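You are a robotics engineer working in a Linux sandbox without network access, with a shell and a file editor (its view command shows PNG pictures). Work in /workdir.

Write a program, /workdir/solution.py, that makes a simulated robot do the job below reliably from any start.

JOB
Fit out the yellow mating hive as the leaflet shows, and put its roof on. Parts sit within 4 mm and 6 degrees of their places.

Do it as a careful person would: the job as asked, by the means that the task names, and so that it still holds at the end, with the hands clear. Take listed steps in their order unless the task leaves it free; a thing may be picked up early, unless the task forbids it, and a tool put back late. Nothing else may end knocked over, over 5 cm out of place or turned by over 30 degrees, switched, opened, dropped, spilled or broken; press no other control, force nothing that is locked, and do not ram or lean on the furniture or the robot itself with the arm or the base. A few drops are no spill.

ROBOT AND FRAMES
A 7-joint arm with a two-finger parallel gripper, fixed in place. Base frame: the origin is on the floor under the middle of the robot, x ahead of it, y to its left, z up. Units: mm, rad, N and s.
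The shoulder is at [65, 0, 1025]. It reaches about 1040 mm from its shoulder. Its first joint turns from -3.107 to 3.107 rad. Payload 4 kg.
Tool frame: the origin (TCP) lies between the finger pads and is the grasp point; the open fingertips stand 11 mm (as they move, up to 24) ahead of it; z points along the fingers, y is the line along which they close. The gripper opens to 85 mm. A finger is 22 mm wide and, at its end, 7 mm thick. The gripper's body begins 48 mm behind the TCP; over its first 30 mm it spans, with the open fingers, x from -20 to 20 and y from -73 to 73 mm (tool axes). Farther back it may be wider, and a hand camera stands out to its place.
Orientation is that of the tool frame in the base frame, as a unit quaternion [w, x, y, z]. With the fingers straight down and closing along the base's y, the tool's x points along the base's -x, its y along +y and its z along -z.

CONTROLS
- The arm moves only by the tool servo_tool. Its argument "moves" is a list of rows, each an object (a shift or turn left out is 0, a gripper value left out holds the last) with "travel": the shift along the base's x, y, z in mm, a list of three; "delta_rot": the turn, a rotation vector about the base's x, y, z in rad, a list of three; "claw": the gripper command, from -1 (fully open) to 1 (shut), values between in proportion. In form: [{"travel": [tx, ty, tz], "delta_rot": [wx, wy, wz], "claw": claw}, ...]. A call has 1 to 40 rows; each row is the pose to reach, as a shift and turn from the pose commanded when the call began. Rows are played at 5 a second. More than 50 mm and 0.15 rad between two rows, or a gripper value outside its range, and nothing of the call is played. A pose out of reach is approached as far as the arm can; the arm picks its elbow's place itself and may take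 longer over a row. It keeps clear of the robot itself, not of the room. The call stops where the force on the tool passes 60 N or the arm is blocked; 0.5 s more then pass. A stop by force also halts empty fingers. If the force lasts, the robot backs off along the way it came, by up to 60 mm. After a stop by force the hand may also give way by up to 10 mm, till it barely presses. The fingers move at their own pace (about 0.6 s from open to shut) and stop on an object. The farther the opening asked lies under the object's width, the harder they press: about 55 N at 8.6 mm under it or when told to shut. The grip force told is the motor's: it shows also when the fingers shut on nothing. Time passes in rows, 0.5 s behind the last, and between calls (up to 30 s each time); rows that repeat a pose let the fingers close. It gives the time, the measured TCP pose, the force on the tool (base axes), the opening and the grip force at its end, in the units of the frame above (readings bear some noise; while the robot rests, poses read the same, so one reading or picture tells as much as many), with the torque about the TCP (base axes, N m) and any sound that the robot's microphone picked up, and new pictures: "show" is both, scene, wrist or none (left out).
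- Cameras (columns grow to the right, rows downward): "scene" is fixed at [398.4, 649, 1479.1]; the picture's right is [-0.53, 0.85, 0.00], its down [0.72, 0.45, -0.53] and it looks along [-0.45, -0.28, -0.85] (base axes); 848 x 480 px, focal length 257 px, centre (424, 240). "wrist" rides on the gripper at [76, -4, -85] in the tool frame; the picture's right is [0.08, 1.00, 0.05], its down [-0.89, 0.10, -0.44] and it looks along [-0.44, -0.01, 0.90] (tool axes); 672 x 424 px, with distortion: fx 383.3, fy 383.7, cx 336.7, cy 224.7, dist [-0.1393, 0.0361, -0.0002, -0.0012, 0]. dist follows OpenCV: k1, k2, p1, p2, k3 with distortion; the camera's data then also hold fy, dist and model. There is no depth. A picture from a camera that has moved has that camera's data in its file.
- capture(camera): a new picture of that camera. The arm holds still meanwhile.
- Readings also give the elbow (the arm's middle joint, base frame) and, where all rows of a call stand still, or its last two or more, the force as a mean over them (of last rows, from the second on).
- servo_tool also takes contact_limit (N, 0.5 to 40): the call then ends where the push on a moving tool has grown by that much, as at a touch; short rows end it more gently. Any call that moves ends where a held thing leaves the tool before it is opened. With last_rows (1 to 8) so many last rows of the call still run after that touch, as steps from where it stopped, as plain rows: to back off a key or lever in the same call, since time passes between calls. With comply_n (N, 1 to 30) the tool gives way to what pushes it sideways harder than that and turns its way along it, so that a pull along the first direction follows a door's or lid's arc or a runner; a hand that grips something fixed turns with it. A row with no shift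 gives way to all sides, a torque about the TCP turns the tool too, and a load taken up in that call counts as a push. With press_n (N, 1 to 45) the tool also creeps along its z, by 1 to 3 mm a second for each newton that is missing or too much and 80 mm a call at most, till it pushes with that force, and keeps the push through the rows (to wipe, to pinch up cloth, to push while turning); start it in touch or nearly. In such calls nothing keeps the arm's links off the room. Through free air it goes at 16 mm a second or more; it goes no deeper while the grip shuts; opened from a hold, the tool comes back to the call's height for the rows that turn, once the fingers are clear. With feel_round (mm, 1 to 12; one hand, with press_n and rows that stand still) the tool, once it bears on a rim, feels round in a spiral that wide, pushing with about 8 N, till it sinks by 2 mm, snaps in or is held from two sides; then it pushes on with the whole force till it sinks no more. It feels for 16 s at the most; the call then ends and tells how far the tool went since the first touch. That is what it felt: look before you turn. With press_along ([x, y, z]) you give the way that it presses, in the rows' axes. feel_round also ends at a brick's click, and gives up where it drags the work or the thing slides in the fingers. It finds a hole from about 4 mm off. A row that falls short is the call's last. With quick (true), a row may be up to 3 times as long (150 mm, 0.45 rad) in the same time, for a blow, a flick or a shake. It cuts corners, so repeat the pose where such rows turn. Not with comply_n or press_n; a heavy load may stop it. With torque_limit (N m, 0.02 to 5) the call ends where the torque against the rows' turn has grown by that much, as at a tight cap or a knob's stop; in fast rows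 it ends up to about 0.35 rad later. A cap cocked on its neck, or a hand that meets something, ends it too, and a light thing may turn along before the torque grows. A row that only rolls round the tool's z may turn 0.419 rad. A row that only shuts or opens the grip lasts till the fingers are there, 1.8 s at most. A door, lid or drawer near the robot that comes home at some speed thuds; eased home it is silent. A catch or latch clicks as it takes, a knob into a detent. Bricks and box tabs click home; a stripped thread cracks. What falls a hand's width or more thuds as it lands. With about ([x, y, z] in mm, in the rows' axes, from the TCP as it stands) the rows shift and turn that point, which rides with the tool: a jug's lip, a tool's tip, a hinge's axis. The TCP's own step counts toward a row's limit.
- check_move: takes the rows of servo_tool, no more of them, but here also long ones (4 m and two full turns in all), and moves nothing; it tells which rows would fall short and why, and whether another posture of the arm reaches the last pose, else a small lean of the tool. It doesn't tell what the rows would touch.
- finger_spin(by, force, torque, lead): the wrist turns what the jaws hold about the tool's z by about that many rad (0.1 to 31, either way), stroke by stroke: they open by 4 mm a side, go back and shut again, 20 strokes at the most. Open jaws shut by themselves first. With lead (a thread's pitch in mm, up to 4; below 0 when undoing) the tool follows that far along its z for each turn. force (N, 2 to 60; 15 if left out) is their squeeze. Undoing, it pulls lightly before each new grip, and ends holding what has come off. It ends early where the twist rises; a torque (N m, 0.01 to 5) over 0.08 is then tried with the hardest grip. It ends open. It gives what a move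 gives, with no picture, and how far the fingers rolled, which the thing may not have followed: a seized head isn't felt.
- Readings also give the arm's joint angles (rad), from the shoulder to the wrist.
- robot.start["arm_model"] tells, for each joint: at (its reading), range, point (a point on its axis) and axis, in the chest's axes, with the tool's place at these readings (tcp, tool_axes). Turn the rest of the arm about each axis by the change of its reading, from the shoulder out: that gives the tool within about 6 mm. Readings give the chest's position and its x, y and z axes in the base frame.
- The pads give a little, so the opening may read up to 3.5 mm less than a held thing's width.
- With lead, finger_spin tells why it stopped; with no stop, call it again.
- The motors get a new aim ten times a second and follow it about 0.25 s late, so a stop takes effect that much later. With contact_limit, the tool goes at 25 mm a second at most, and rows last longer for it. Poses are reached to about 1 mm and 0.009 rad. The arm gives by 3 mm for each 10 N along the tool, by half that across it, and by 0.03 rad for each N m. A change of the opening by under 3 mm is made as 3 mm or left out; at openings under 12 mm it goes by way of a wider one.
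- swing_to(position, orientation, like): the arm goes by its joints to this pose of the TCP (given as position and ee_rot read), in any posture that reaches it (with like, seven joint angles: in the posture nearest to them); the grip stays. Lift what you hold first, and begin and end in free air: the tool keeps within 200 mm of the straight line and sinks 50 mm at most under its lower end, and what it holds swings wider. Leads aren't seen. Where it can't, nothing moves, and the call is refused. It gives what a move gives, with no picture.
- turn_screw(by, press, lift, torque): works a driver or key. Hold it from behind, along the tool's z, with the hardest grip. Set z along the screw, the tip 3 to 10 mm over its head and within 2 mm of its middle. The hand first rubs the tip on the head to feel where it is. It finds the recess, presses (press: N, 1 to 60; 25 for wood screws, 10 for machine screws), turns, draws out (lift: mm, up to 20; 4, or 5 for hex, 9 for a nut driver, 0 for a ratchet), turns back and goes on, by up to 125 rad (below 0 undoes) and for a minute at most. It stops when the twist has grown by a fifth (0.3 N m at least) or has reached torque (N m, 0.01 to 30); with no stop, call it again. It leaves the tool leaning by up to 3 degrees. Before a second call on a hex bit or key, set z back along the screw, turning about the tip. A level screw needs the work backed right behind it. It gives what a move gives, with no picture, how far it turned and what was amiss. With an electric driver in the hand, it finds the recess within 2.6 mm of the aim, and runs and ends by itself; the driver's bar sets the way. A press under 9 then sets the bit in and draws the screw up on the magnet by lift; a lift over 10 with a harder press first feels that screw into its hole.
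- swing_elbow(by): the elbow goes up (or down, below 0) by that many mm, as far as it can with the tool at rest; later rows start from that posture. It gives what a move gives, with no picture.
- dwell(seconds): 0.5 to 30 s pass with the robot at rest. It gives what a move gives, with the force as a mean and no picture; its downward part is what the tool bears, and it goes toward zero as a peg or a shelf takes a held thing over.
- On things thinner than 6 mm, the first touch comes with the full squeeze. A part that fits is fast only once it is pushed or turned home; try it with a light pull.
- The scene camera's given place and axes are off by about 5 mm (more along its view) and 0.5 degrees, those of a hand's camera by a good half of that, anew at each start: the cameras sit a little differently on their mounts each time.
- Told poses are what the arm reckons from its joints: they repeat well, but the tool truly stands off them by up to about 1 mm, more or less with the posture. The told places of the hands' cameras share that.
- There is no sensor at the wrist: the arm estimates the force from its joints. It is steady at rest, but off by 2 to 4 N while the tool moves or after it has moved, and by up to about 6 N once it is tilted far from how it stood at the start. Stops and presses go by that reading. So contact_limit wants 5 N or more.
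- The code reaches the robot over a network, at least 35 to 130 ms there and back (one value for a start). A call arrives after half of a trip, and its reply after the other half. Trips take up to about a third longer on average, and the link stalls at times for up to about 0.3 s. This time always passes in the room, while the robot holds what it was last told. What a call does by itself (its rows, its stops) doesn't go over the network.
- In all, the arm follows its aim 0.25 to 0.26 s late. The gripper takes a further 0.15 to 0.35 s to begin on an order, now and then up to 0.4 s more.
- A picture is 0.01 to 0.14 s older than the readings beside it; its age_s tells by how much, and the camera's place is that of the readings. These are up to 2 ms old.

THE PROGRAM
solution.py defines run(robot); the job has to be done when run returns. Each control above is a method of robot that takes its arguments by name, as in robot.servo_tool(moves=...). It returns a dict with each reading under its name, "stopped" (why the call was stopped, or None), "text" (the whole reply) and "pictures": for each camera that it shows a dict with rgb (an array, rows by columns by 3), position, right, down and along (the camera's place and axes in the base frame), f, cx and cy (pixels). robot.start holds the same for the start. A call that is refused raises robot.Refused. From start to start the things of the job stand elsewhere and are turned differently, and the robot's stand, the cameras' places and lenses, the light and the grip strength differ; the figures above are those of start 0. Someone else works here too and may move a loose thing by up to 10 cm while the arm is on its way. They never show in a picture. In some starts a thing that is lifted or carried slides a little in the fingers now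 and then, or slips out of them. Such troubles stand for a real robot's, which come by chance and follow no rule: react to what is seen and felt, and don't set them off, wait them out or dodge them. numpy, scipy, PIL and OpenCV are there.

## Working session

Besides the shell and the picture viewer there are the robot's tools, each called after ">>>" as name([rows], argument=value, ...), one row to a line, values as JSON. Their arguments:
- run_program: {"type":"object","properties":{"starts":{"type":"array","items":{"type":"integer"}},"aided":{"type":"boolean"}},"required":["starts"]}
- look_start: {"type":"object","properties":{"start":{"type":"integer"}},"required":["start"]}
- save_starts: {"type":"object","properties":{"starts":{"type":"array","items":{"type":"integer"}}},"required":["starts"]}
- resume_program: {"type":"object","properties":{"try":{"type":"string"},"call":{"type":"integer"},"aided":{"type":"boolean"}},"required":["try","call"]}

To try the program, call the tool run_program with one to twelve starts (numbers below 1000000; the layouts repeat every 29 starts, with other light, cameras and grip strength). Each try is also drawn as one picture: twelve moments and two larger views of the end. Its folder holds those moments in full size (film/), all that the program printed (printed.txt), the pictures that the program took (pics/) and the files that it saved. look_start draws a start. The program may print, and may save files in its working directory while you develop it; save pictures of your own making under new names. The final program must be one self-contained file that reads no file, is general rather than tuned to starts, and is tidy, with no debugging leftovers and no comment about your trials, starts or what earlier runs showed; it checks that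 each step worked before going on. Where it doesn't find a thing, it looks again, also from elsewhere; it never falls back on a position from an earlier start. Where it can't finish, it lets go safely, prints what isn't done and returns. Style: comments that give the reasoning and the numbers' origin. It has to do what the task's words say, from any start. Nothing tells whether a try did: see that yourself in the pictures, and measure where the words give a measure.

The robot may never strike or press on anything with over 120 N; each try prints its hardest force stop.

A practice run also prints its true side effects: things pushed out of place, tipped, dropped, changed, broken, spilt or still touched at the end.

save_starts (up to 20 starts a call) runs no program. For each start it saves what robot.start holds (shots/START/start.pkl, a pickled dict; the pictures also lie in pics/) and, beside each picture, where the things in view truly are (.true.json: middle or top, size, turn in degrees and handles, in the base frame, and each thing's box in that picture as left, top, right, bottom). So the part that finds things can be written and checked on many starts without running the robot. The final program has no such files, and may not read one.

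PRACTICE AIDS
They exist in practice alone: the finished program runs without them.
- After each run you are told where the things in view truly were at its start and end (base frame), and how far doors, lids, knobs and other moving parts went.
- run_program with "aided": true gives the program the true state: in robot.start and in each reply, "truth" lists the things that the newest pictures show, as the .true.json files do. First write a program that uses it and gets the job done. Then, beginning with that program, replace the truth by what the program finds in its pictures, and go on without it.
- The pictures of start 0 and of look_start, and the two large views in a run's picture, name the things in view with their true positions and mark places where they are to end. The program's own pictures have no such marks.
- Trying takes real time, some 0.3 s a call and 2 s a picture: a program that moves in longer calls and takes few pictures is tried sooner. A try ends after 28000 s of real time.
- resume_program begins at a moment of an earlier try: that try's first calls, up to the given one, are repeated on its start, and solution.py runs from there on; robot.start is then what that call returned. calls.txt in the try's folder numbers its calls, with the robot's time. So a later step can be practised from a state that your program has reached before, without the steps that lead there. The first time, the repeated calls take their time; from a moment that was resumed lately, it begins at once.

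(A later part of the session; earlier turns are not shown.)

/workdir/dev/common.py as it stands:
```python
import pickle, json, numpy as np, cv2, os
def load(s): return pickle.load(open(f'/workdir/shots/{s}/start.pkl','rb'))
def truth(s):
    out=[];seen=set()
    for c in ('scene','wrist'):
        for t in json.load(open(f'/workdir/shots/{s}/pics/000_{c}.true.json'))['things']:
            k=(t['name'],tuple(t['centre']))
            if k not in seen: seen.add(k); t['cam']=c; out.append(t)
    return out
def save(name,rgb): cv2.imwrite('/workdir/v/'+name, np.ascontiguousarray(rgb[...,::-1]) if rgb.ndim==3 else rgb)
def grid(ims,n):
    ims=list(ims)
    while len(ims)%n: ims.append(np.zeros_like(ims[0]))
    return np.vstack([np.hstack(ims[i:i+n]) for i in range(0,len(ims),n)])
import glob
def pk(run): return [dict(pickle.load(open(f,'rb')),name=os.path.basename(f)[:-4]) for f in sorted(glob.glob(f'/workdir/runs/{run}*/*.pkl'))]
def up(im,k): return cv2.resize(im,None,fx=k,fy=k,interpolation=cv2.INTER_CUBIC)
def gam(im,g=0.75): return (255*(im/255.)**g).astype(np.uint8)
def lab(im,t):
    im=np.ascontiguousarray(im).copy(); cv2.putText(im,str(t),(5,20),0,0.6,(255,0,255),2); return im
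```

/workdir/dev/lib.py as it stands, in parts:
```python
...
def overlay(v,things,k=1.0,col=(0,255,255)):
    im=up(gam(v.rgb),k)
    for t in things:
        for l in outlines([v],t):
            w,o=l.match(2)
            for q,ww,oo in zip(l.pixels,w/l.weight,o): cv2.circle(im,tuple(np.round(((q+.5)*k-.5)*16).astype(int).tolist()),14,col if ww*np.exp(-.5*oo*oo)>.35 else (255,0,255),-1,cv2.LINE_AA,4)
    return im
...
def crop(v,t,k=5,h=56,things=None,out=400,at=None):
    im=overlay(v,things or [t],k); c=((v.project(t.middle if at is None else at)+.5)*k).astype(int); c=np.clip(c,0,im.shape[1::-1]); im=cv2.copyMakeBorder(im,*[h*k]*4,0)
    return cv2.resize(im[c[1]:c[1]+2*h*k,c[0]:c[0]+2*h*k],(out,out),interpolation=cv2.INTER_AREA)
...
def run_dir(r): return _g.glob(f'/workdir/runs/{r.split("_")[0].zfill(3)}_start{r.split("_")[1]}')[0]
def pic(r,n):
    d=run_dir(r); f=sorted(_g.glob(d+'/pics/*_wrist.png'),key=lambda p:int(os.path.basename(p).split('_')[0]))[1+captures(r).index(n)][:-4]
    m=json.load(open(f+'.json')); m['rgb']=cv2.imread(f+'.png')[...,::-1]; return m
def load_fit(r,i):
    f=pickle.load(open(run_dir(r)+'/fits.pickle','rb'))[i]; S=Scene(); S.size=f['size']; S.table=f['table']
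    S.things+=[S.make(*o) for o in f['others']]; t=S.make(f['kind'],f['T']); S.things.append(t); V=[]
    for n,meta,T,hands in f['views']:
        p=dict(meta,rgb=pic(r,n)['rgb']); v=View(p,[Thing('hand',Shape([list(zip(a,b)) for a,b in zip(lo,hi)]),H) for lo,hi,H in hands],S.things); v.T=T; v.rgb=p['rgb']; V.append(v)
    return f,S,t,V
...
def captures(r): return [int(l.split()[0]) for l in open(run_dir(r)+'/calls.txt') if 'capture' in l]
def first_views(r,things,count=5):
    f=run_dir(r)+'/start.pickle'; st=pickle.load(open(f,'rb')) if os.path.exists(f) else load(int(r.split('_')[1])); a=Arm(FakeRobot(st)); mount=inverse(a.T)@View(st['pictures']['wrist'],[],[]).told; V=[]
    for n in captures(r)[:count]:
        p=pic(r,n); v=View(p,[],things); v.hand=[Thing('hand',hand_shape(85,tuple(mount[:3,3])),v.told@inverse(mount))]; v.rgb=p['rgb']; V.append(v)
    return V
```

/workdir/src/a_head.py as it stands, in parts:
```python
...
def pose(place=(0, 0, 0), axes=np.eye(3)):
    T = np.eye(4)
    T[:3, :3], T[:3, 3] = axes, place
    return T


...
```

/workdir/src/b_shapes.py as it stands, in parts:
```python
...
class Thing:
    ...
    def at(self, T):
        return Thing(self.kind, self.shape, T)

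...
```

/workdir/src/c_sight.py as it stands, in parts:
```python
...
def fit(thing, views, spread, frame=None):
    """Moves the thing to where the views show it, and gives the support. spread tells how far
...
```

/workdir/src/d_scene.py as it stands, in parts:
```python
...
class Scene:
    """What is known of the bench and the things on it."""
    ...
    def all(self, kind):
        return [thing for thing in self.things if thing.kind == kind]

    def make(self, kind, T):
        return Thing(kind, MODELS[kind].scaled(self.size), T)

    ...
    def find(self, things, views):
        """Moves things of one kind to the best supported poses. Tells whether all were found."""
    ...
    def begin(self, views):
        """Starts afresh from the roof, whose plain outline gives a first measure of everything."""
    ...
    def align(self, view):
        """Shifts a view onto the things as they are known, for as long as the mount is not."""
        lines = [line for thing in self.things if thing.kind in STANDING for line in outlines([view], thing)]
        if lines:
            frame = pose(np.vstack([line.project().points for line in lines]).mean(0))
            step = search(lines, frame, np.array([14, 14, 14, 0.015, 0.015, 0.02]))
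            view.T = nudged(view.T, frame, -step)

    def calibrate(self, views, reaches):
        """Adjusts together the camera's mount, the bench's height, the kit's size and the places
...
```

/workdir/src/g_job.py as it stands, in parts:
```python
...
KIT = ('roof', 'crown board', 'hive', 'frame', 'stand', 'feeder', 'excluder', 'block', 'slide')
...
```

View /workdir/v/a.png

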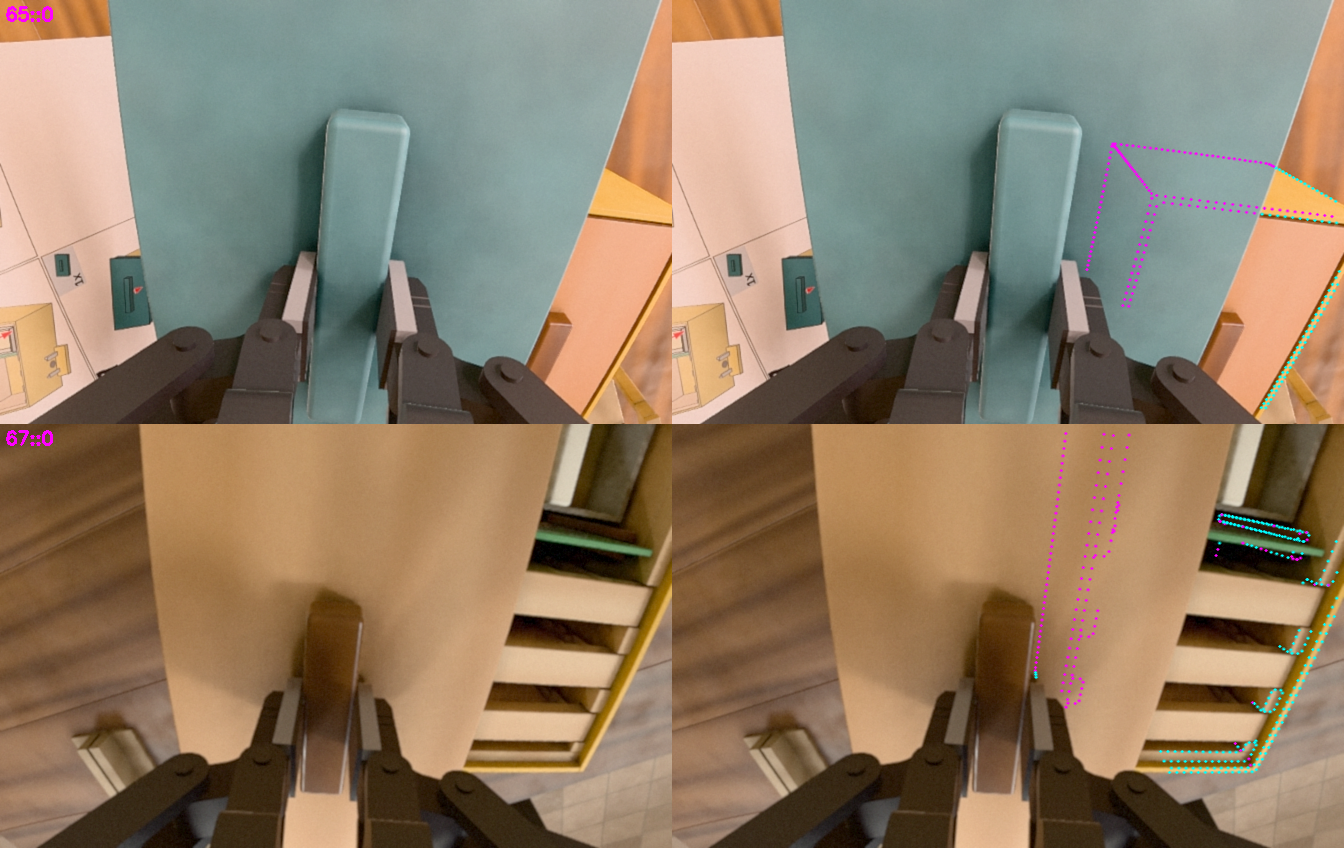

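```bash
cd /workdir/dev && export OMP_NUM_THREADS=1 && cat > show.py <<'E'
# show.py run_start:fit[:zoom[:view]] ...   raw | after
from lib import *
import sys
rows=[]
for a in sys.argv[1:]:
    r,i,*z=a.split(':'); f,S,t,V=load_fit(r,int(i)); v=V[int(z[1]) if len(z)>1 else -1]; m=t.middle
    if z and z[0]:
        h=int(z[0]); k=max(1,round(200/h)); c=lambda L: crop(v,t,k,h,L,340,m)
    else: c=lambda L: overlay(v,L,1.0)
    after=c([t]); raw=c([t.at(pose((0,0,9999)))])
    rows+=[lab(raw,a),after]
save('a.png',grid(rows,4 if z and z[0] else 2))
E
python show.py 18_11:40:60:0 18_11:40:60:1 18_7:41:70:1 18_7:41:130:2 18_5:62:60:0 18_5:62:60:1
```

```text
(no output)
```

View /workdir/v/a.png

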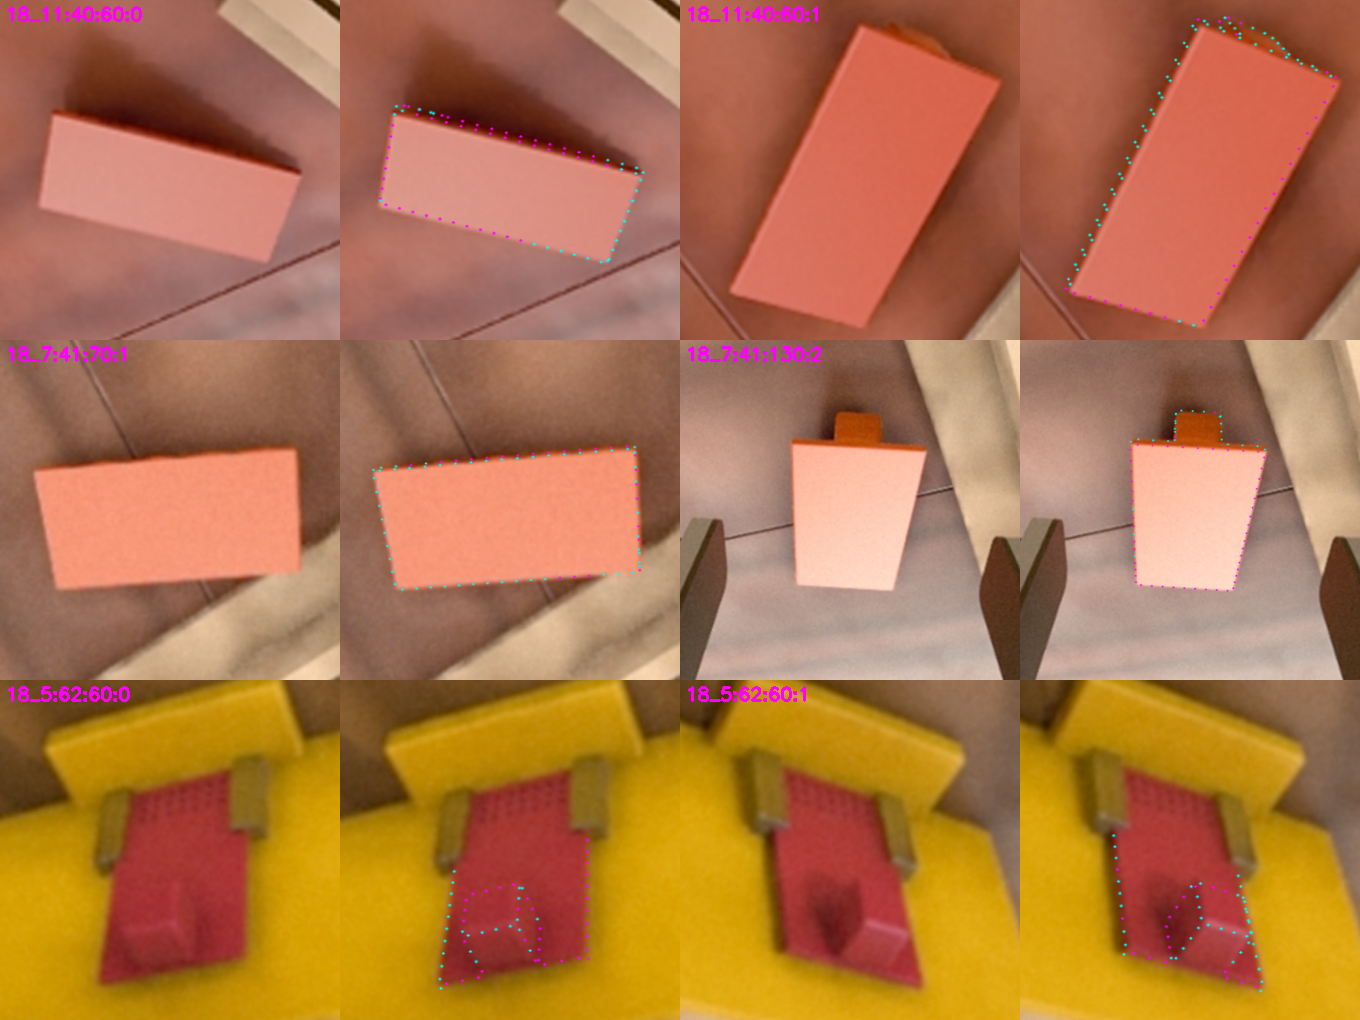

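```bash
cd /workdir/dev && export OMP_NUM_THREADS=1 && grep -n "fit3[0-9]\|fit4[0-5]\|seen\|choose" ../runs/018_start2/log.txt | cut -c1-170 | head -40; python show.py 18_2:38::0 18_10:43::0 18_2:45::0
```

```text
65:  choose 100+103 [  0.    4.4  96.3] lean 21 w 3 True hive
115:  seen excluder [24.3 -1.4 11.2 | -2.6 -0.1 -179.5] /k [24.7 -1.4 11.4]
121:  choose 127+123 [  0.    0.   92.7] lean 0 w 12 True hive
147:  choose 123+123 [  0.    0.   92.7] lean 0 w 12 True hive
183:  seen feeder [65.4 0.7 10.3 | -1.2 0.9 -179.9] /k [ 66.4   0.7  10.4]
188:  choose 127+92 [  0.    0.   99.8] lean 0 w 22 True hive
218:  fit30 frame r.inspect [156, 158] 0.56(155) 0.60(193) [0.8 0.4 0.7 | -0.1 -0.1 -0.2] ERR -0.6,0.3,-0.8/-0.0 tilt 0
219:  seen frame [-77.8 0.9 22.5 | -0.2 -0.2 -0.3] /k [-79.    0.9  22.9]
223:  fit31 frame r.inspect [160, 162] 0.53(199) 0.59(211) [-1.0 0.1 1.9 | 0.2 -0.1 -0.2] ERR -0.0,0.2,-0.8/0.0 tilt 0
224:  choose 127+102 [  0.    0.   99.8] lean 0 w 22 True hive
228:  fit32 frame r.take [160, 162, 165] 0.53(199) 0.59(211) 0.51(96) [-0.0 -0.1 0.0 | -0.0 0.0 0.0] ERR 0.1,0.2,-0.8/0.1 tilt 0
236:  fit33 frame c._ [172] 0.58(72) [0.0 -0.6 -0.0 | -0.0 -0.1 0.0] ERR -0.4,-0.1,-1.2/0.2 tilt 0
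238:  fit34 hive r.look [172] 0.69(529) [0.0 0.4 -0.4 | 0.1 -0.0 0.1] ERR -0.1,-0.0,-3.0/0.4 tilt 0
240:  fit35 frame c._ [174] 0.57(72) [0.0 0.0 -0.0 | 0.0 0.0 -0.0] ERR -0.4,0.2,-0.5/0.2 tilt 0
242:  fit36 hive r.look [174] 0.68(538) [-0.2 -0.1 0.2 | 0.0 -0.0 0.1] ERR -0.2,-0.2,-2.9/0.5 tilt 0
253:  fit37 hive r.inspect [182, 184] 0.72(501) 0.67(480) [0.9 0.3 0.3 | -0.1 0.0 -0.0] ERR 0.3,0.6,-2.6/0.4 tilt 0
254:  fit38 frame r.inspect [182, 184] 0.33(192) 0.56(146) [-1.2 3.1 1.6 | 0.0 1.1 0.2] ERR 3.2,-1.2,-0.3/-0.4 tilt 0
274:  fit39 frame r.inspect [199, 201] 0.63(200) 0.56(100) [-0.0 -1.1 1.4 | 0.1 -0.2 -0.0] ERR -0.4,-0.4,-1.0/0.0 tilt 0
275:  choose 127+102 [  0.    0.   99.8] lean 0 w 22 True hive
281:  fit40 frame r.take [199, 201, 206] 0.63(194) 0.54(100) 0.59(90) [0.4 -0.1 -0.3 | -0.3 0.0 -0.3] ERR -0.5,0.0,-1.3/-0.3 tilt 0
288:  fit41 frame c._ [212] 0.43(72) [0.2 -0.3 0.2 | 0.0 -0.0 -0.0] ERR 0.3,0.2,-1.7/0.4 tilt 0
290:  fit42 hive r.look [212] 0.68(533) [0.9 0.7 -0.8 | 0.0 0.0 0.2] ERR -0.1,-0.2,-3.2/0.4 tilt 0
292:  fit43 frame c._ [214] 0.43(72) [-0.2 0.0 -0.0 | 0.0 0.0 0.1] ERR -0.1,0.0,-1.8/0.5 tilt 0
294:  fit44 hive r.look [214] 0.68(535) [0.1 -0.2 0.2 | 0.0 -0.0 0.0] ERR 0.1,-0.3,-3.0/0.4 tilt 0
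299:  fit45 frame c._ [218] 0.48(72) [-0.0 -0.0 -0.0 | -0.0 0.0 -0.0] ERR -0.4,-0.2,-1.8/0.5 tilt 0
449:  seen frame [-37.8 -1.1 22.8 | 0.1 -1.1 0.4] /k [-38.3  -1.1  23.2]
```

View /workdir/v/a.png

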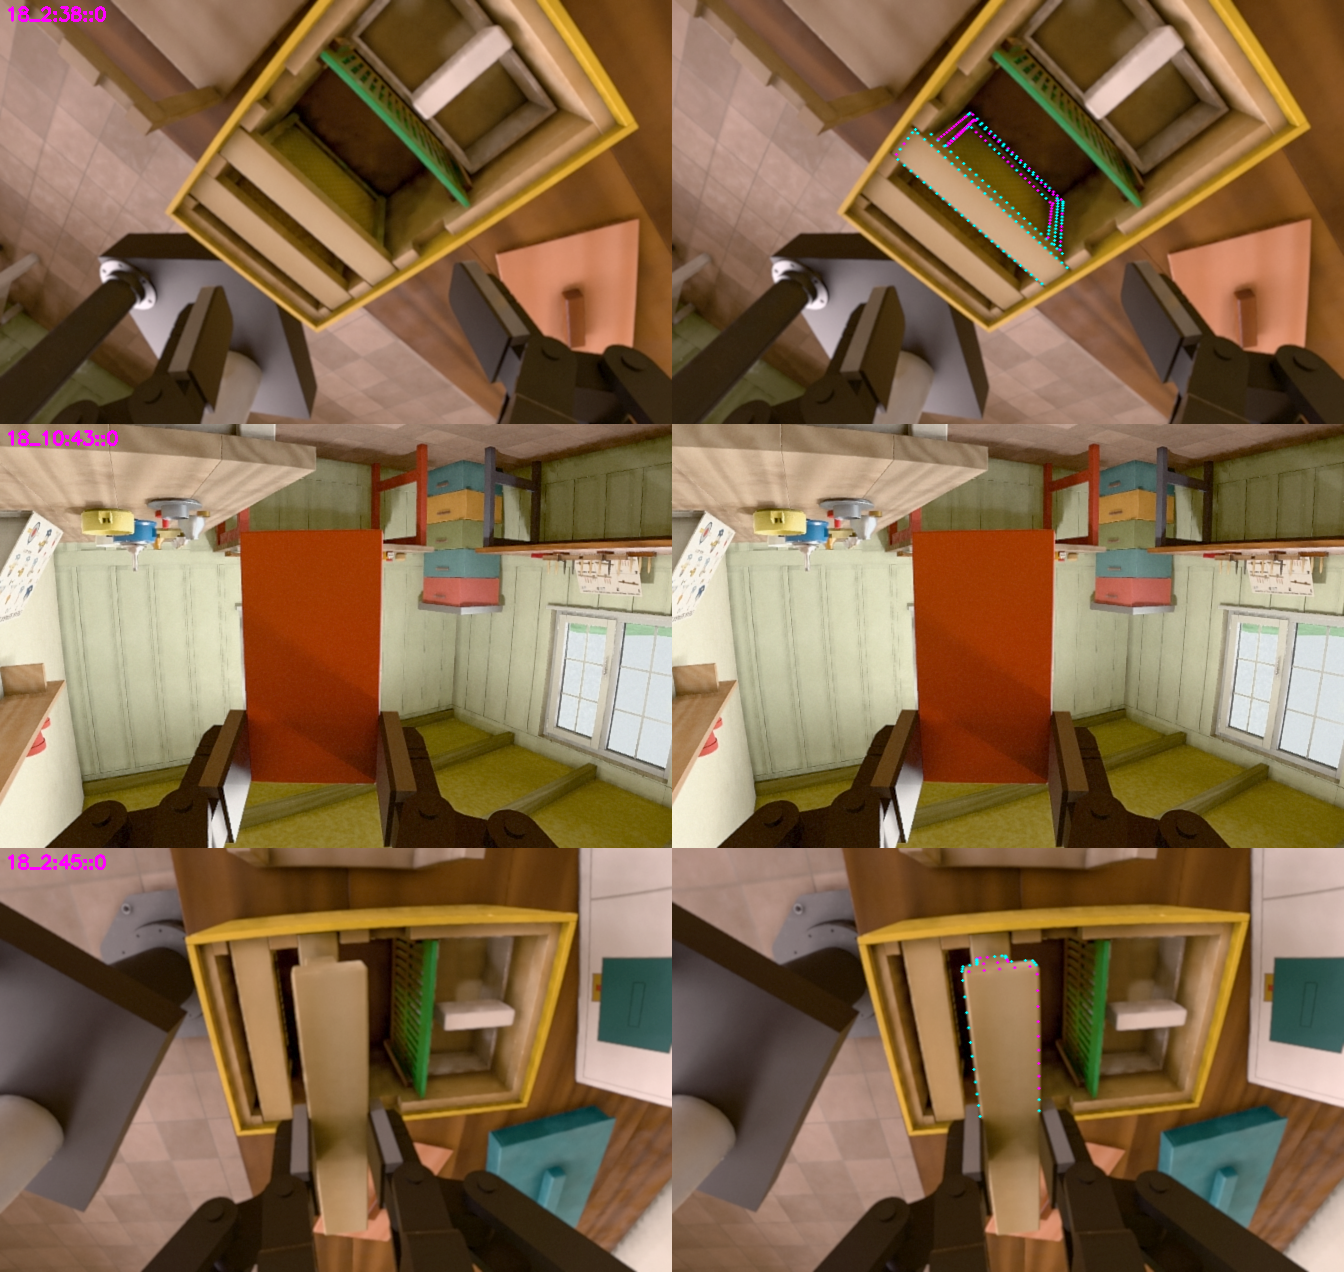

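```bash
cd /workdir && for d in runs/018_*; do echo $d $(grep MEASURED $d/log.txt) $(python - $d <<'E'
import pickle,sys
st=pickle.load(open(sys.argv[1]+'/start.pickle','rb'))
F=pickle.load(open(sys.argv[1]+'/fits.pickle','rb'))
for f in F:
    h=[t for t in f['truth'] or [] if t['name']=='hive body']
    if h: print('TRUE',h[0]['foot_top_z'],h[0]['size']); break
E
); done; grep -A13 MEASURED runs/018_start2/log.txt; ls runs | sed 's/_start.*//' | uniq -c | tail -8; du -sh runs
```

```text
runs/018_start0 MEASURED table 743.7 size 0.9685 (216.9) mount [-1.0 3.0 -0.7 | 0.1 -0.1 -0.1] TRUE [744.0, 856.0] [217.0, 163.0, 112.0]
runs/018_start10 MEASURED table 736.4 size 0.9664 (216.5) mount [1.7 -1.0 -2.7 | -0.1 0.1 -0.0] TRUE [736.0, 848.0] [216.0, 163.0, 112.0]
runs/018_start11 MEASURED table 738.9 size 0.9355 (209.5) mount [-1.6 -1.5 1.6 | 0.4 -0.1 0.1] TRUE [739.0, 848.0] [210.0, 158.0, 109.0]
runs/018_start12 MEASURED table 748.2 size 0.9546 (213.8) mount [0.6 1.3 1.3 | 0.1 -0.2 0.4] TRUE [747.0, 858.0] [214.0, 161.0, 111.0]
runs/018_start2 MEASURED table 738.4 size 0.9850 (220.6) mount [0.1 -2.3 2.7 | -0.2 -0.2 -0.1] TRUE [741.0, 854.0] [218.0, 165.0, 113.0]
runs/018_start3 MEASURED table 731.4 size 0.9758 (218.6) mount [-1.1 -1.9 -1.4 | 0.0 0.1 -0.1] TRUE [732.0, 845.0] [218.0, 165.0, 113.0]
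runs/018_start4 MEASURED table 738.9 size 0.9434 (211.3) mount [0.2 -1.6 -0.1 | -0.2 -0.3 0.0] TRUE [739.0, 848.0] [211.0, 159.0, 109.0]
runs/018_start5 MEASURED table 736.7 size 0.9890 (221.5) mount [-0.7 3.1 -2.5 | -0.1 0.1 -0.0] TRUE [738.0, 852.0] [221.0, 166.0, 114.0]
runs/018_start6 MEASURED table 748.1 size 0.9682 (216.9) mount [2.0 -0.3 -5.5 | 0.0 -0.2 0.0] TRUE [748.0, 860.0] [217.0, 163.0, 112.0]
runs/018_start7 MEASURED table 739.6 size 0.9598 (215.0) mount [-3.5 0.1 6.9 | 0.2 0.2 -0.1] TRUE [739.0, 850.0] [214.0, 162.0, 111.0]
runs/018_start8 MEASURED table 746.3 size 0.9376 (210.0) mount [-2.6 -1.6 -2.2 | -0.1 0.0 -0.0] TRUE [746.0, 854.0] [210.0, 158.0, 109.0]
runs/018_start9 MEASURED table 749.9 size 0.9382 (210.2) mount [2.4 1.7 -4.1 | -0.4 0.0 0.1] TRUE [749.0, 858.0] [210.0, 158.0, 109.0]
MEASURED table 738.4 size 0.9850 (220.6) mount [0.1 -2.3 2.7 | -0.2 -0.2 -0.1] 
   roof [ 680.3  297.4  764.2] 139 ERR 0.3,0.4,-2.8/0.5 tilt 0 
   crown board [ 495.8  150.2  747.6] 108 ERR 0.8,-0.8,-2.4/0.0 tilt 0 
   hive [ 300.5  349.1  795.5] 41 ERR 0.5,0.1,-2.5/0.5 tilt 0 
   frame [ 165.4  491.9  802.2] 126 ERR -0.6,-3.1,-2.8/-0.2 tilt 0 
   frame [ 196.4  448.5  802.3] 126 ERR -1.6,-3.5,-2.7/0.1 tilt 0 
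   frame [ 133.7  535.2  802.2] 126 ERR -1.3,-3.8,-2.8/-0.2 tilt 0 
   stand [ 164.4  496.3  789.6] 126 ERR -1.6,1.3,-2.4/-0.0 tilt 0 
   feeder [642.5 -12.  783.5] 35 ERR 2.5,-1.0,-2.5/0.0 tilt 0 
   excluder [ 116.3  735.   791.9] 127 ERR 0.3,-8.0,-2.1/3.7 tilt 1 
   block [  1.4  -0.7 752.1] -1  
   slide [-37.6 577.  741.8] -131 ERR -0.6,-3.0,-2.2/-0.2 tilt 76 
   leaflet [ 452.5  636.5  883.4] -35 ERR 0.5,11.5,11.4/-2.0 tilt 0 
   robot [   19.9    69.3  1317.1] 0 
      4 011
     10 012
      2 013
      2 014
      2 015
      6 016
      8 017
     12 018
1.5G	runs
```

```bash
cd /workdir/dev && export OMP_NUM_THREADS=1 && cat common.py | head -40; sed -n 1,30p ../runs/018_start2/log.txt | cut -c1-200; python - <<'E'
from lib import *
for r in ('18_2','18_3'):
    print([pic(r,n).get('age_s') for n in captures(r)[:10]])
V=first_views('18_2',[],8)
save('a.png',grid([gam(V[0].rgb),gam(V[1].rgb)],2))
E
```

```text
import pickle, json, numpy as np, cv2, os
def load(s): return pickle.load(open(f'/workdir/shots/{s}/start.pkl','rb'))
def truth(s):
    out=[];seen=set()
    for c in ('scene','wrist'):
        for t in json.load(open(f'/workdir/shots/{s}/pics/000_{c}.true.json'))['things']:
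            k=(t['name'],tuple(t['centre']))
            if k not in seen: seen.add(k); t['cam']=c; out.append(t)
    return out
def save(name,rgb): cv2.imwrite('/workdir/v/'+name, np.ascontiguousarray(rgb[...,::-1]) if rgb.ndim==3 else rgb)
def grid(ims,n):
    ims=list(ims)
    while len(ims)%n: ims.append(np.zeros_like(ims[0]))
    return np.vstack([np.hstack(ims[i:i+n]) for i in range(0,len(ims),n)])
import glob
def pk(run): return [dict(pickle.load(open(f,'rb')),name=os.path.basename(f)[:-4]) for f in sorted(glob.glob(f'/workdir/runs/{run}*/*.pkl'))]
def up(im,k): return cv2.resize(im,None,fx=k,fy=k,interpolation=cv2.INTER_CUBIC)
def gam(im,g=0.75): return (255*(im/255.)**g).astype(np.uint8)
def lab(im,t):
    im=np.ascontiguousarray(im).copy(); cv2.putText(im,str(t),(5,20),0,0.6,(255,0,255),2); return im
   #1 t3 swing [  299.   357.  1085.] e [-0.7 -0.  -0. ] [-1.4  1.7  3.1] F [0.6, 0.1, 0.2] w 85.3
   #2 t7 swing [  203.   444.  1105.] e [ 0.4  0.4 -0.4] [-1.2 -0.1  3.5] F [2.3, -0.4, 0.0] w 85.3
   #3 t10 swing [   63.   493.  1160.] e [ 0.5  0.4  0.1] [-1.7 -0.5  2.8] F [0.5, -2.8, 2.1] w 85.3
   #5 t13 swing [  151.   461.  1108.] e [ 0.3 -0.2  0. ] [ 3.   1.1 -0.3] F [1.7, -1.4, -0.3] w 85.3
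   #6 t16 swing [  241.   379.  1160.] e [ 0.1 -0.2  0.5] [ 0.2  0.2  5.5] F [2.8, -1.6, 0.6] w 85.3
   #8 t18 swing [  406.   238.  1160.] e [ 0.1 -0.5  0.5] [ 2.   0.8 -1.4] F [1.5, -0.9, -1.4] w 85.3
   #10 t20 swing [  479.    35.  1159.] e [ 0.2 -0.9 -0.1] [-0.1 -0.1  1.1] F [1.7, 1.8, -0.3] w 85.3
   #12 t22 swing [ 439. -181. 1159.] e [ 0.1 -0.3  0.2] [ 2.5 -0.3  2.5] F [1.0, 0.0, -0.9] w 85.3
  find crown board True 0.76 [ 488.2  148.1  759.1]
  find hive True 0.64 [ 297.2  344.4  804.6]
  find frame True 0.59 [ 165.4  491.9  809.6] 0.56 [ 196.4  448.5  809.6] 0.65 [ 133.7  535.2  809.5]
  find stand True 0.66 [ 163.7  491.3  796.7]
  find feeder True 0.59 [634.7 -12.5 791. ]
  find excluder True 0.28 [ 116.3  735.   799.2]
  find block False 0.14 [  0.    0.   13.7]
  find slide True 0.66 [-37.3 576.8 749.5]
   #14 t50 swing [  477.   110.  1059.] e [-0.3  0.3 -0.5] [ 1.6  1.   0.3] F [2.6, -1.1, 0.1] w 85.3
   #15 t53 swing [ 298.  346.  953.] e [-0.5  0.2 -0.2] [ 1.3 -2.5 -3.1] F [1.3, -2.6, -0.6] w 85.3
   #17 t56 swing [ 298.  346.  953.] e [-0.2 -0.   0.4] [-0.5 -2.   4.6] F [1.2, -2.7, -0.4] w 85.3
   #18 t59 swing [ 298.  346.  953.] e [-0.2  0.1 -0.3] [ 0.1 -4.5 -3.6] F [1.4, -2.5, -0.1] w 85.3
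   #20 t62 swing [ 298.  346.  953.] e [-0.3 -0.1  0.2] [-0.2 -3.4 -1.1] F [-0.5, -2.3, -2.0] w 85.3
   #21 t65 swing [ 298.  346.  953.] e [ 0.1  0.1 -0.2] [ 0.8 -4.4  3.6] F [1.5, -1.3, 0.0] w 85.3
MEASURED table 738.4 size 0.9850 (220.6) mount [0.1 -2.3 2.7 | -0.2 -0.2 -0.1] 
   roof [ 680.3  297.4  764.2] 139 ERR 0.3,0.4,-2.8/0.5 tilt 0 
   crown board [ 495.8  150.2  747.6] 108 ERR 0.8,-0.8,-2.4/0.0 tilt 0 
   hive [ 300.5  349.1  795.5] 41 ERR 0.5,0.1,-2.5/0.5 tilt 0 
   frame [ 165.4  491.9  802.2] 126 ERR -0.6,-3.1,-2.8/-0.2 tilt 0 
   frame [ 196.4  448.5  802.3] 126 ERR -1.6,-3.5,-2.7/0.1 tilt 0 
   frame [ 133.7  535.2  802.2] 126 ERR -1.3,-3.8,-2.8/-0.2 tilt 0 
   stand [ 164.4  496.3  789.6] 126 ERR -1.6,1.3,-2.4/-0.0 tilt 0 
[0.05, 0.021, 0.025, 0.045, 0.048, 0.027, 0.021, 0.019, 0.039, 0.025]
[0.053, 0.042, 0.036, 0.043, 0.032, 0.049, 0.047, 0.045, 0.031, 0.043]
```

View /workdir/v/a.png

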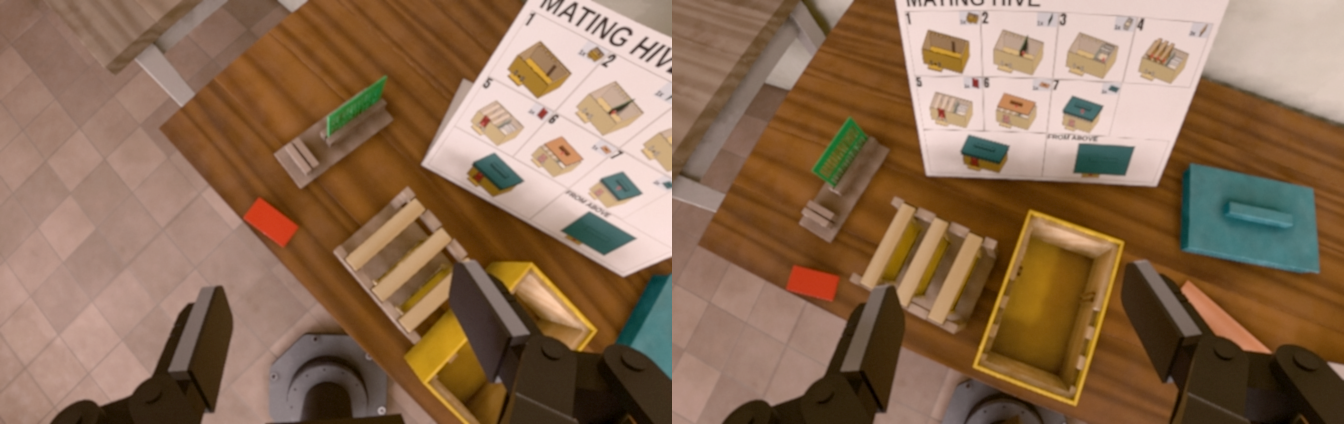

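```bash
cd /workdir/dev && export OMP_NUM_THREADS=1 && mkdir -p cache && cat > cal0.py <<'E'
from lib import *
import sys,time
for r in sys.argv[1:]:
    S=Scene(); V=first_views(r,S.things,8); views=V[:5]
    S.begin(views)
    for kind in KIT[1:]:
        S.find([S.make(kind, pose()) for _ in range(3 if kind == 'frame' else 1)], views)
        if kind in ('crown board', 'hive', 'slide'): S.calibrate(views, (4, 3, 2))
    for v in V[5:]:
        v.T=v.told@S.mount_error; S.align(v)
    pickle.dump((S.table,S.size,S.mount_error,[(t.kind,t.T,t.found) for t in S.things],[v.T for v in V]),open(f'cache/cal_{r}.pk','wb'))
    print(r,S.table,S.size*224,flush=True)
E
(python cal0.py 18_0 18_2 18_3 18_4 18_5 18_6 & python cal0.py 18_7 18_8 18_9 18_10 18_11 18_12; wait)
```

```text
18_0 742.6963135565909 217.5901771047748
18_7 744.6085555209878 215.45807950181586
18_2 745.948598208397 219.1211919618064
18_8 746.1474851277761 209.4780381626652
18_3 734.3920951365328 217.87364876155843
18_9 748.5430986496366 210.6724438104134
18_4 738.6125267888694 211.61131006554882
18_10 735.0626102564065 216.15358033306072
18_5 735.287525078516 222.6643023654238
18_11 739.907232617305 209.4190705756157
18_6 746.5518654558606 216.34222921826074
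18_12 748.9717045862858 214.68762483988877
```

```bash
cd /workdir/dev && export OMP_NUM_THREADS=1 && cat > cal1.py <<'E'
from lib import *
import sys,time
def setup(r):
    S=Scene(); S.table,S.size,S.mount_error,L,TT=pickle.load(open(f'cache/cal_{r}.pk','rb'))
    S.things+=[S.make(k,T) for k,T,f in L if f]; V=first_views(r,S.things,8)
    for v,T in zip(V,TT): v.T=T
    F=pickle.load(open(run_dir(r)+'/fits.pickle','rb'))
    h=[t for f in F for t in f['truth'] or [] if t['name']=='hive body'][0]
    return S,V,F,h
def oblique(r,S,F):
    i=[i for i,f in enumerate(F) if f['kind']=='hive' and len(f['views'])==2][0]
    f,S2,t,W=load_fit(r,i); hive=S.all('hive')[0]
    for w in W: w.things=[hive,S2.all('excluder')[0]]; w.T=w.told@S.mount_error
    return W
if __name__=='__main__':
  for r in sys.argv[1:]:
    out=[]
    for mode in ('log','srgb','lin'):
        S,V,F,h=setup(r)
        def tr(V):
            for v in V:
                g=np.float32(v.rgb)
                if mode=='srgb': v.image=cv2.GaussianBlur(g/120,(0,0),.6)
                if mode=='lin': v.image=cv2.GaussianBlur((g/255)**2.2*2.5,(0,0),.6)
            return V
        e=lambda: out.append('%5.1f %5.1f %5.1f|'%(S.table-h['foot_top_z'][0],S.table+S.size*116-h['foot_top_z'][1],S.size*224-h['size'][0]))
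        S.calibrate(tr(V),(5,3,2,2)); e()
        S.calibrate(V,(3,2,2,2,2,2)); e()
        V+=tr(oblique(r,S,F)); S.calibrate(V,(5,3,2,2)); e(); out.append('|')
    print('%6s'%r,*out,flush=True)
E
(python cal1.py 18_0 18_2 18_3 18_4 18_5 18_6 & python cal1.py 18_7 18_8 18_9 18_10 18_11 18_12; wait)
```

```text
  18_0  -0.3   0.0  -0.1|  -0.3   0.1  -0.1|  -0.4  -0.0  -0.0| |  -0.6  -0.4  -0.3|  -0.6  -0.4  -0.3|  -0.5  -0.2  -0.2| |  -0.6  -0.6  -0.6|  -0.7  -0.6  -0.6|  -0.5  -0.4  -0.5| |
  18_7   0.6   0.9   1.0|   0.6   0.9   1.0|   0.5   0.9   1.0| |   0.7   0.8   0.6|   0.7   0.9   0.6|   0.6   0.8   0.6| |   0.3   0.2   0.2|   0.3   0.2   0.3|   0.3   0.3   0.2| |
  18_2  -2.7  -1.4   2.6|  -2.7  -1.4   2.6|  -2.4  -1.1   2.7| |  -1.7  -0.8   1.8|  -1.7  -0.8   1.8|  -1.7  -0.8   1.9| |  -0.9  -0.6   0.7|  -0.9  -0.6   0.7|  -1.0  -0.7   0.7| |
  18_8   0.3   1.0  -0.0|   0.3   1.1  -0.0|   0.2   1.0  -0.0| |   0.1   0.6  -0.3|   0.1   0.6  -0.3|   0.1   0.7  -0.3| |  -0.2   0.2  -0.6|  -0.2   0.2  -0.6|  -0.2   0.2  -0.6| |
  18_3  -0.6  -0.4   0.6|  -0.5  -0.3   0.6|  -0.6  -0.4   0.6| |  -0.2  -0.2   0.3|  -0.2  -0.2   0.3|  -0.3  -0.2   0.3| |   0.1  -0.1  -0.2|   0.1  -0.1  -0.2|  -0.1  -0.3  -0.2| |
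  18_9   0.9   0.8   0.2|   0.9   0.8   0.2|   0.6   0.5   0.3| |   0.7   0.4  -0.1|   0.7   0.4  -0.1|   0.5   0.2  -0.0| |   0.6  -0.0  -0.7|   0.6   0.0  -0.7|   0.4  -0.2  -0.6| |
  18_4  -0.1   0.4   0.3|  -0.1   0.3   0.3|   0.4   0.8   0.2| |   0.0   0.3   0.0|   0.0   0.3  -0.0|   0.3   0.5  -0.0| |  -0.1  -0.1  -0.5|  -0.1  -0.1  -0.5|   0.1   0.1  -0.5| |
 18_10   0.4   0.5   0.5|   0.5   0.6   0.5|   0.5   0.6   0.4| |   0.4   0.4   0.3|   0.4   0.4   0.3|   0.5   0.5   0.3| |   0.2   0.2   0.1|   0.3   0.2   0.1|   0.4   0.3   0.1| |
  18_5  -1.3  -0.6   0.5|  -1.0  -0.2   0.7|  -1.4  -0.7   0.6| |  -1.8  -1.4  -0.1|  -1.8  -1.4  -0.1|  -1.7  -1.3  -0.1| |  -1.9  -1.8  -0.7|  -1.9  -1.8  -0.7|  -1.6  -1.5  -0.7| |
 18_11  -0.1  -0.6  -0.5|  -0.1  -0.6  -0.5|   0.2  -0.3  -0.5| |   0.1  -0.5  -0.7|   0.1  -0.5  -0.7|   0.4  -0.2  -0.7| |   0.3  -0.4  -0.8|   0.3  -0.4  -0.8|   0.5  -0.2  -0.9| |
  18_6   0.1   0.4  -0.1|   0.1   0.4  -0.1|  -0.1   0.2  -0.1| |  -0.1   0.1  -0.3|  -0.1   0.1  -0.3|  -0.2  -0.0  -0.4| |  -0.8  -0.7  -0.7|  -0.8  -0.7  -0.7|  -0.6  -0.6  -0.7| |
 18_12   1.2   0.9  -0.2|   1.2   1.0  -0.2|   1.1   0.9  -0.1| |   1.0   0.6  -0.3|   1.0   0.6  -0.3|   0.9   0.6  -0.3| |   0.7   0.2  -0.5|   0.7   0.2  -0.5|   0.7   0.3  -0.5| |
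```

```bash
cd /workdir && for f in $(grep -l "left the tool\|thud" runs/*/log.txt); do echo == $f; grep -B5 -A2 -m1 "left the tool\|thud" $f | cut -c1-190; done; ls runs/01[3-8]*/log.txt | wc -l; cat runs/01[3-8]*/log.txt | grep -c "^TAKE "
```

```text
== runs/016_start1/log.txt
   #247 t466 line [588. -74. 768.] e [-0.3  0.4  0. ] [ 1.9 -1.1  0.5] F [1.0, 0.6, -0.4] w 40.3
   #248 t467 grip [588. -74. 768.] e [-0.2  0.3  0.3] [ 1.9 -1.1  0.5] F [2.2, 0.2, 0.0] w 18.1
TROUBLE the fingers shut to 18.1 mm on the crown board
TAKE_STOCK cpu 32
   #249 t472 line [588. -74. 892.] e [-0.2 -0.   0.1] [ 1.9 -1.1  0.5] F [-0.2, -0.2, -1.3] w 18.1
   #250 t474 grip [588. -74. 892.] e [ 0.  -0.  -0.1] [ 2.7 -3.8  0.5] F [-0.3, -0.2, -0.1] w 85.1 heard: thud
   #251 t478 swing [  472.   329.  1060.] e [-0.4  0.6  0.3] [-0.2 -0.9  2.3] F [0.2, 0.6, -1.0] w 85.1
   #252 t483 swing [   62.   488.  1160.] e [ 0.3 -0.2  0.5] [-4.5 -0.8  0.6] F [0.3, 1.8, -1.8] w 85.1
== runs/016_start2/log.txt
   #56 t135 line [640. -12. 865.] e [ 0.1 -0.2  0. ] [ 3.  -2.9 -2.8] F [1.9, -2.2, 0.7] w 35.6
   #57 t138 line [640. -12. 833.] e [-0.   0.1 -0.2] [ 3.  -2.9 -2.8] F [2.2, -1.5, -0.1] w 35.6
   #58 t139 grip [640. -12. 833.] e [-0.  -0.   0.1] [ 3.  -2.9 -2.8] F [1.9, -1.9, 0.9] w 11.6
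   #59 t141 line [640. -11. 858.] e [ 0.1  0.3 -0.1] [ 3.  -2.9 -2.8] F [2.2, -1.3, -4.0] w 11.6
PUT cpu 25
   #60 t143 line [640. -12. 895.] e [  0.1  -0.  -68.6] [ 3.6 -4.8 -2.8] F [0.8, -1.1, -0.2] w 0.0 stopped in row 3: the held thing left the tool
TROUBLE stopped in row 3: the held thing left the tool; the commanded pose is now the measured one
TAKE_STOCK cpu 25
== runs/016_start3/log.txt
   #72 t163 swing [ 209.  482.  897.] e [-0.  -0.4 -0.1] [-3.8 -0.9  3. ] F [0.5, -0.4, -0.6] w 37.4
  fit17 frame [70, 73] 0.80 [0.0 -0.2 0.2 | -0.3 0.0 0.1] ERR -0.1,0.1,-0.3/0.5 tilt 0
   #74 t164 line [ 209.  482.  884.] e [ 0.4  0.2  0.5] [ 2.  -4.2 -0.7] F [-0.5, -0.9, 0.1] w 37.4
   #75 t167 line [ 209.  482.  852.] e [ 0.  -0.2 -0.4] [-0.5 -2.9 -0.7] F [0.3, -2.6, -1.9] w 37.4
   #76 t168 grip [ 209.  482.  852.] e [ 0.  -0.1 -0.1] [-0.5 -2.9 -0.7] F [0.3, -2.5, -1.5] w 21.7
   #77 t169 line [ 209.  482.  873.] e [  0.1  -0.5 -83.7] [-0.5 -2.9 -0.7] F [0.1, 0.1, -1.1] w 0.0 stopped in row 2: the held thing left the tool
TROUBLE stopped in row 2: the held thing left the tool; the commanded pose is now the measured one
TAKE_STOCK cpu 25
== runs/017_start4/log.txt
   #199 t472 line [ 607.  429.  768.] e [-0.6 -0.2 -0.4] [ 0.4 -2.4  3.6] F [-0.3, -2.2, 0.5] w 65.2
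   #200 t474 grip [ 608.  429.  769.] e [ 0.1 -0.1  0.2] [ 0.4 -2.4  3.6] F [0.0, -2.1, 1.1] w 41.2
   #201 t476 line [ 607.  428.  793.] e [-0.  -0.4 -0.4] [-1.3 -1.4  5.4] F [0.3, -0.9, 1.0] w 41.2
PUT cpu 63
   #202 t480 line [ 607.  428.  900.] e [-0.1 -0.5 -0.4] [-1.3 -1.4  5.4] F [0.1, 0.5, 1.0] w 41.2
   #203 t482 swing [ 580.  408.  973.] e [ 4.3  4.4 -7.3] [ 4.4 -6.2 -5.2] F [1.6, -0.3, 2.6] w 0.0 heard: thud stopped: the held thing left the tool
TROUBLE the part has slipped out of the fingers
TAKE_STOCK cpu 63
== runs/018_start2/log.txt
  find stand True 0.49 [ 165.6  495.7  790.3] moved 1
  find block True 0.54 [  80.1  722.3  753.1] moved 1
  find slide True 0.67 [-38.5 581.5 743.7] moved 1
PUT cpu 118
   #284 t598 swing [  458.   117.  1065.] e [-0.7  0.8 -0.2] [ 4.4 -5.9  2.3] F [0.3, -1.6, 0.1] w 21.3
   #285 t600 swing [  359.   271.  1010.] e [ 97.9 -63.9  32.6] [ 163.9  -57.9 -549.8] F [-2.0, 1.6, -1.5] w 0.0 heard: thud, thud stopped: the held thing left the tool
TROUBLE the part has slipped out of the fingers
TAKE_STOCK cpu 118
32
193
```

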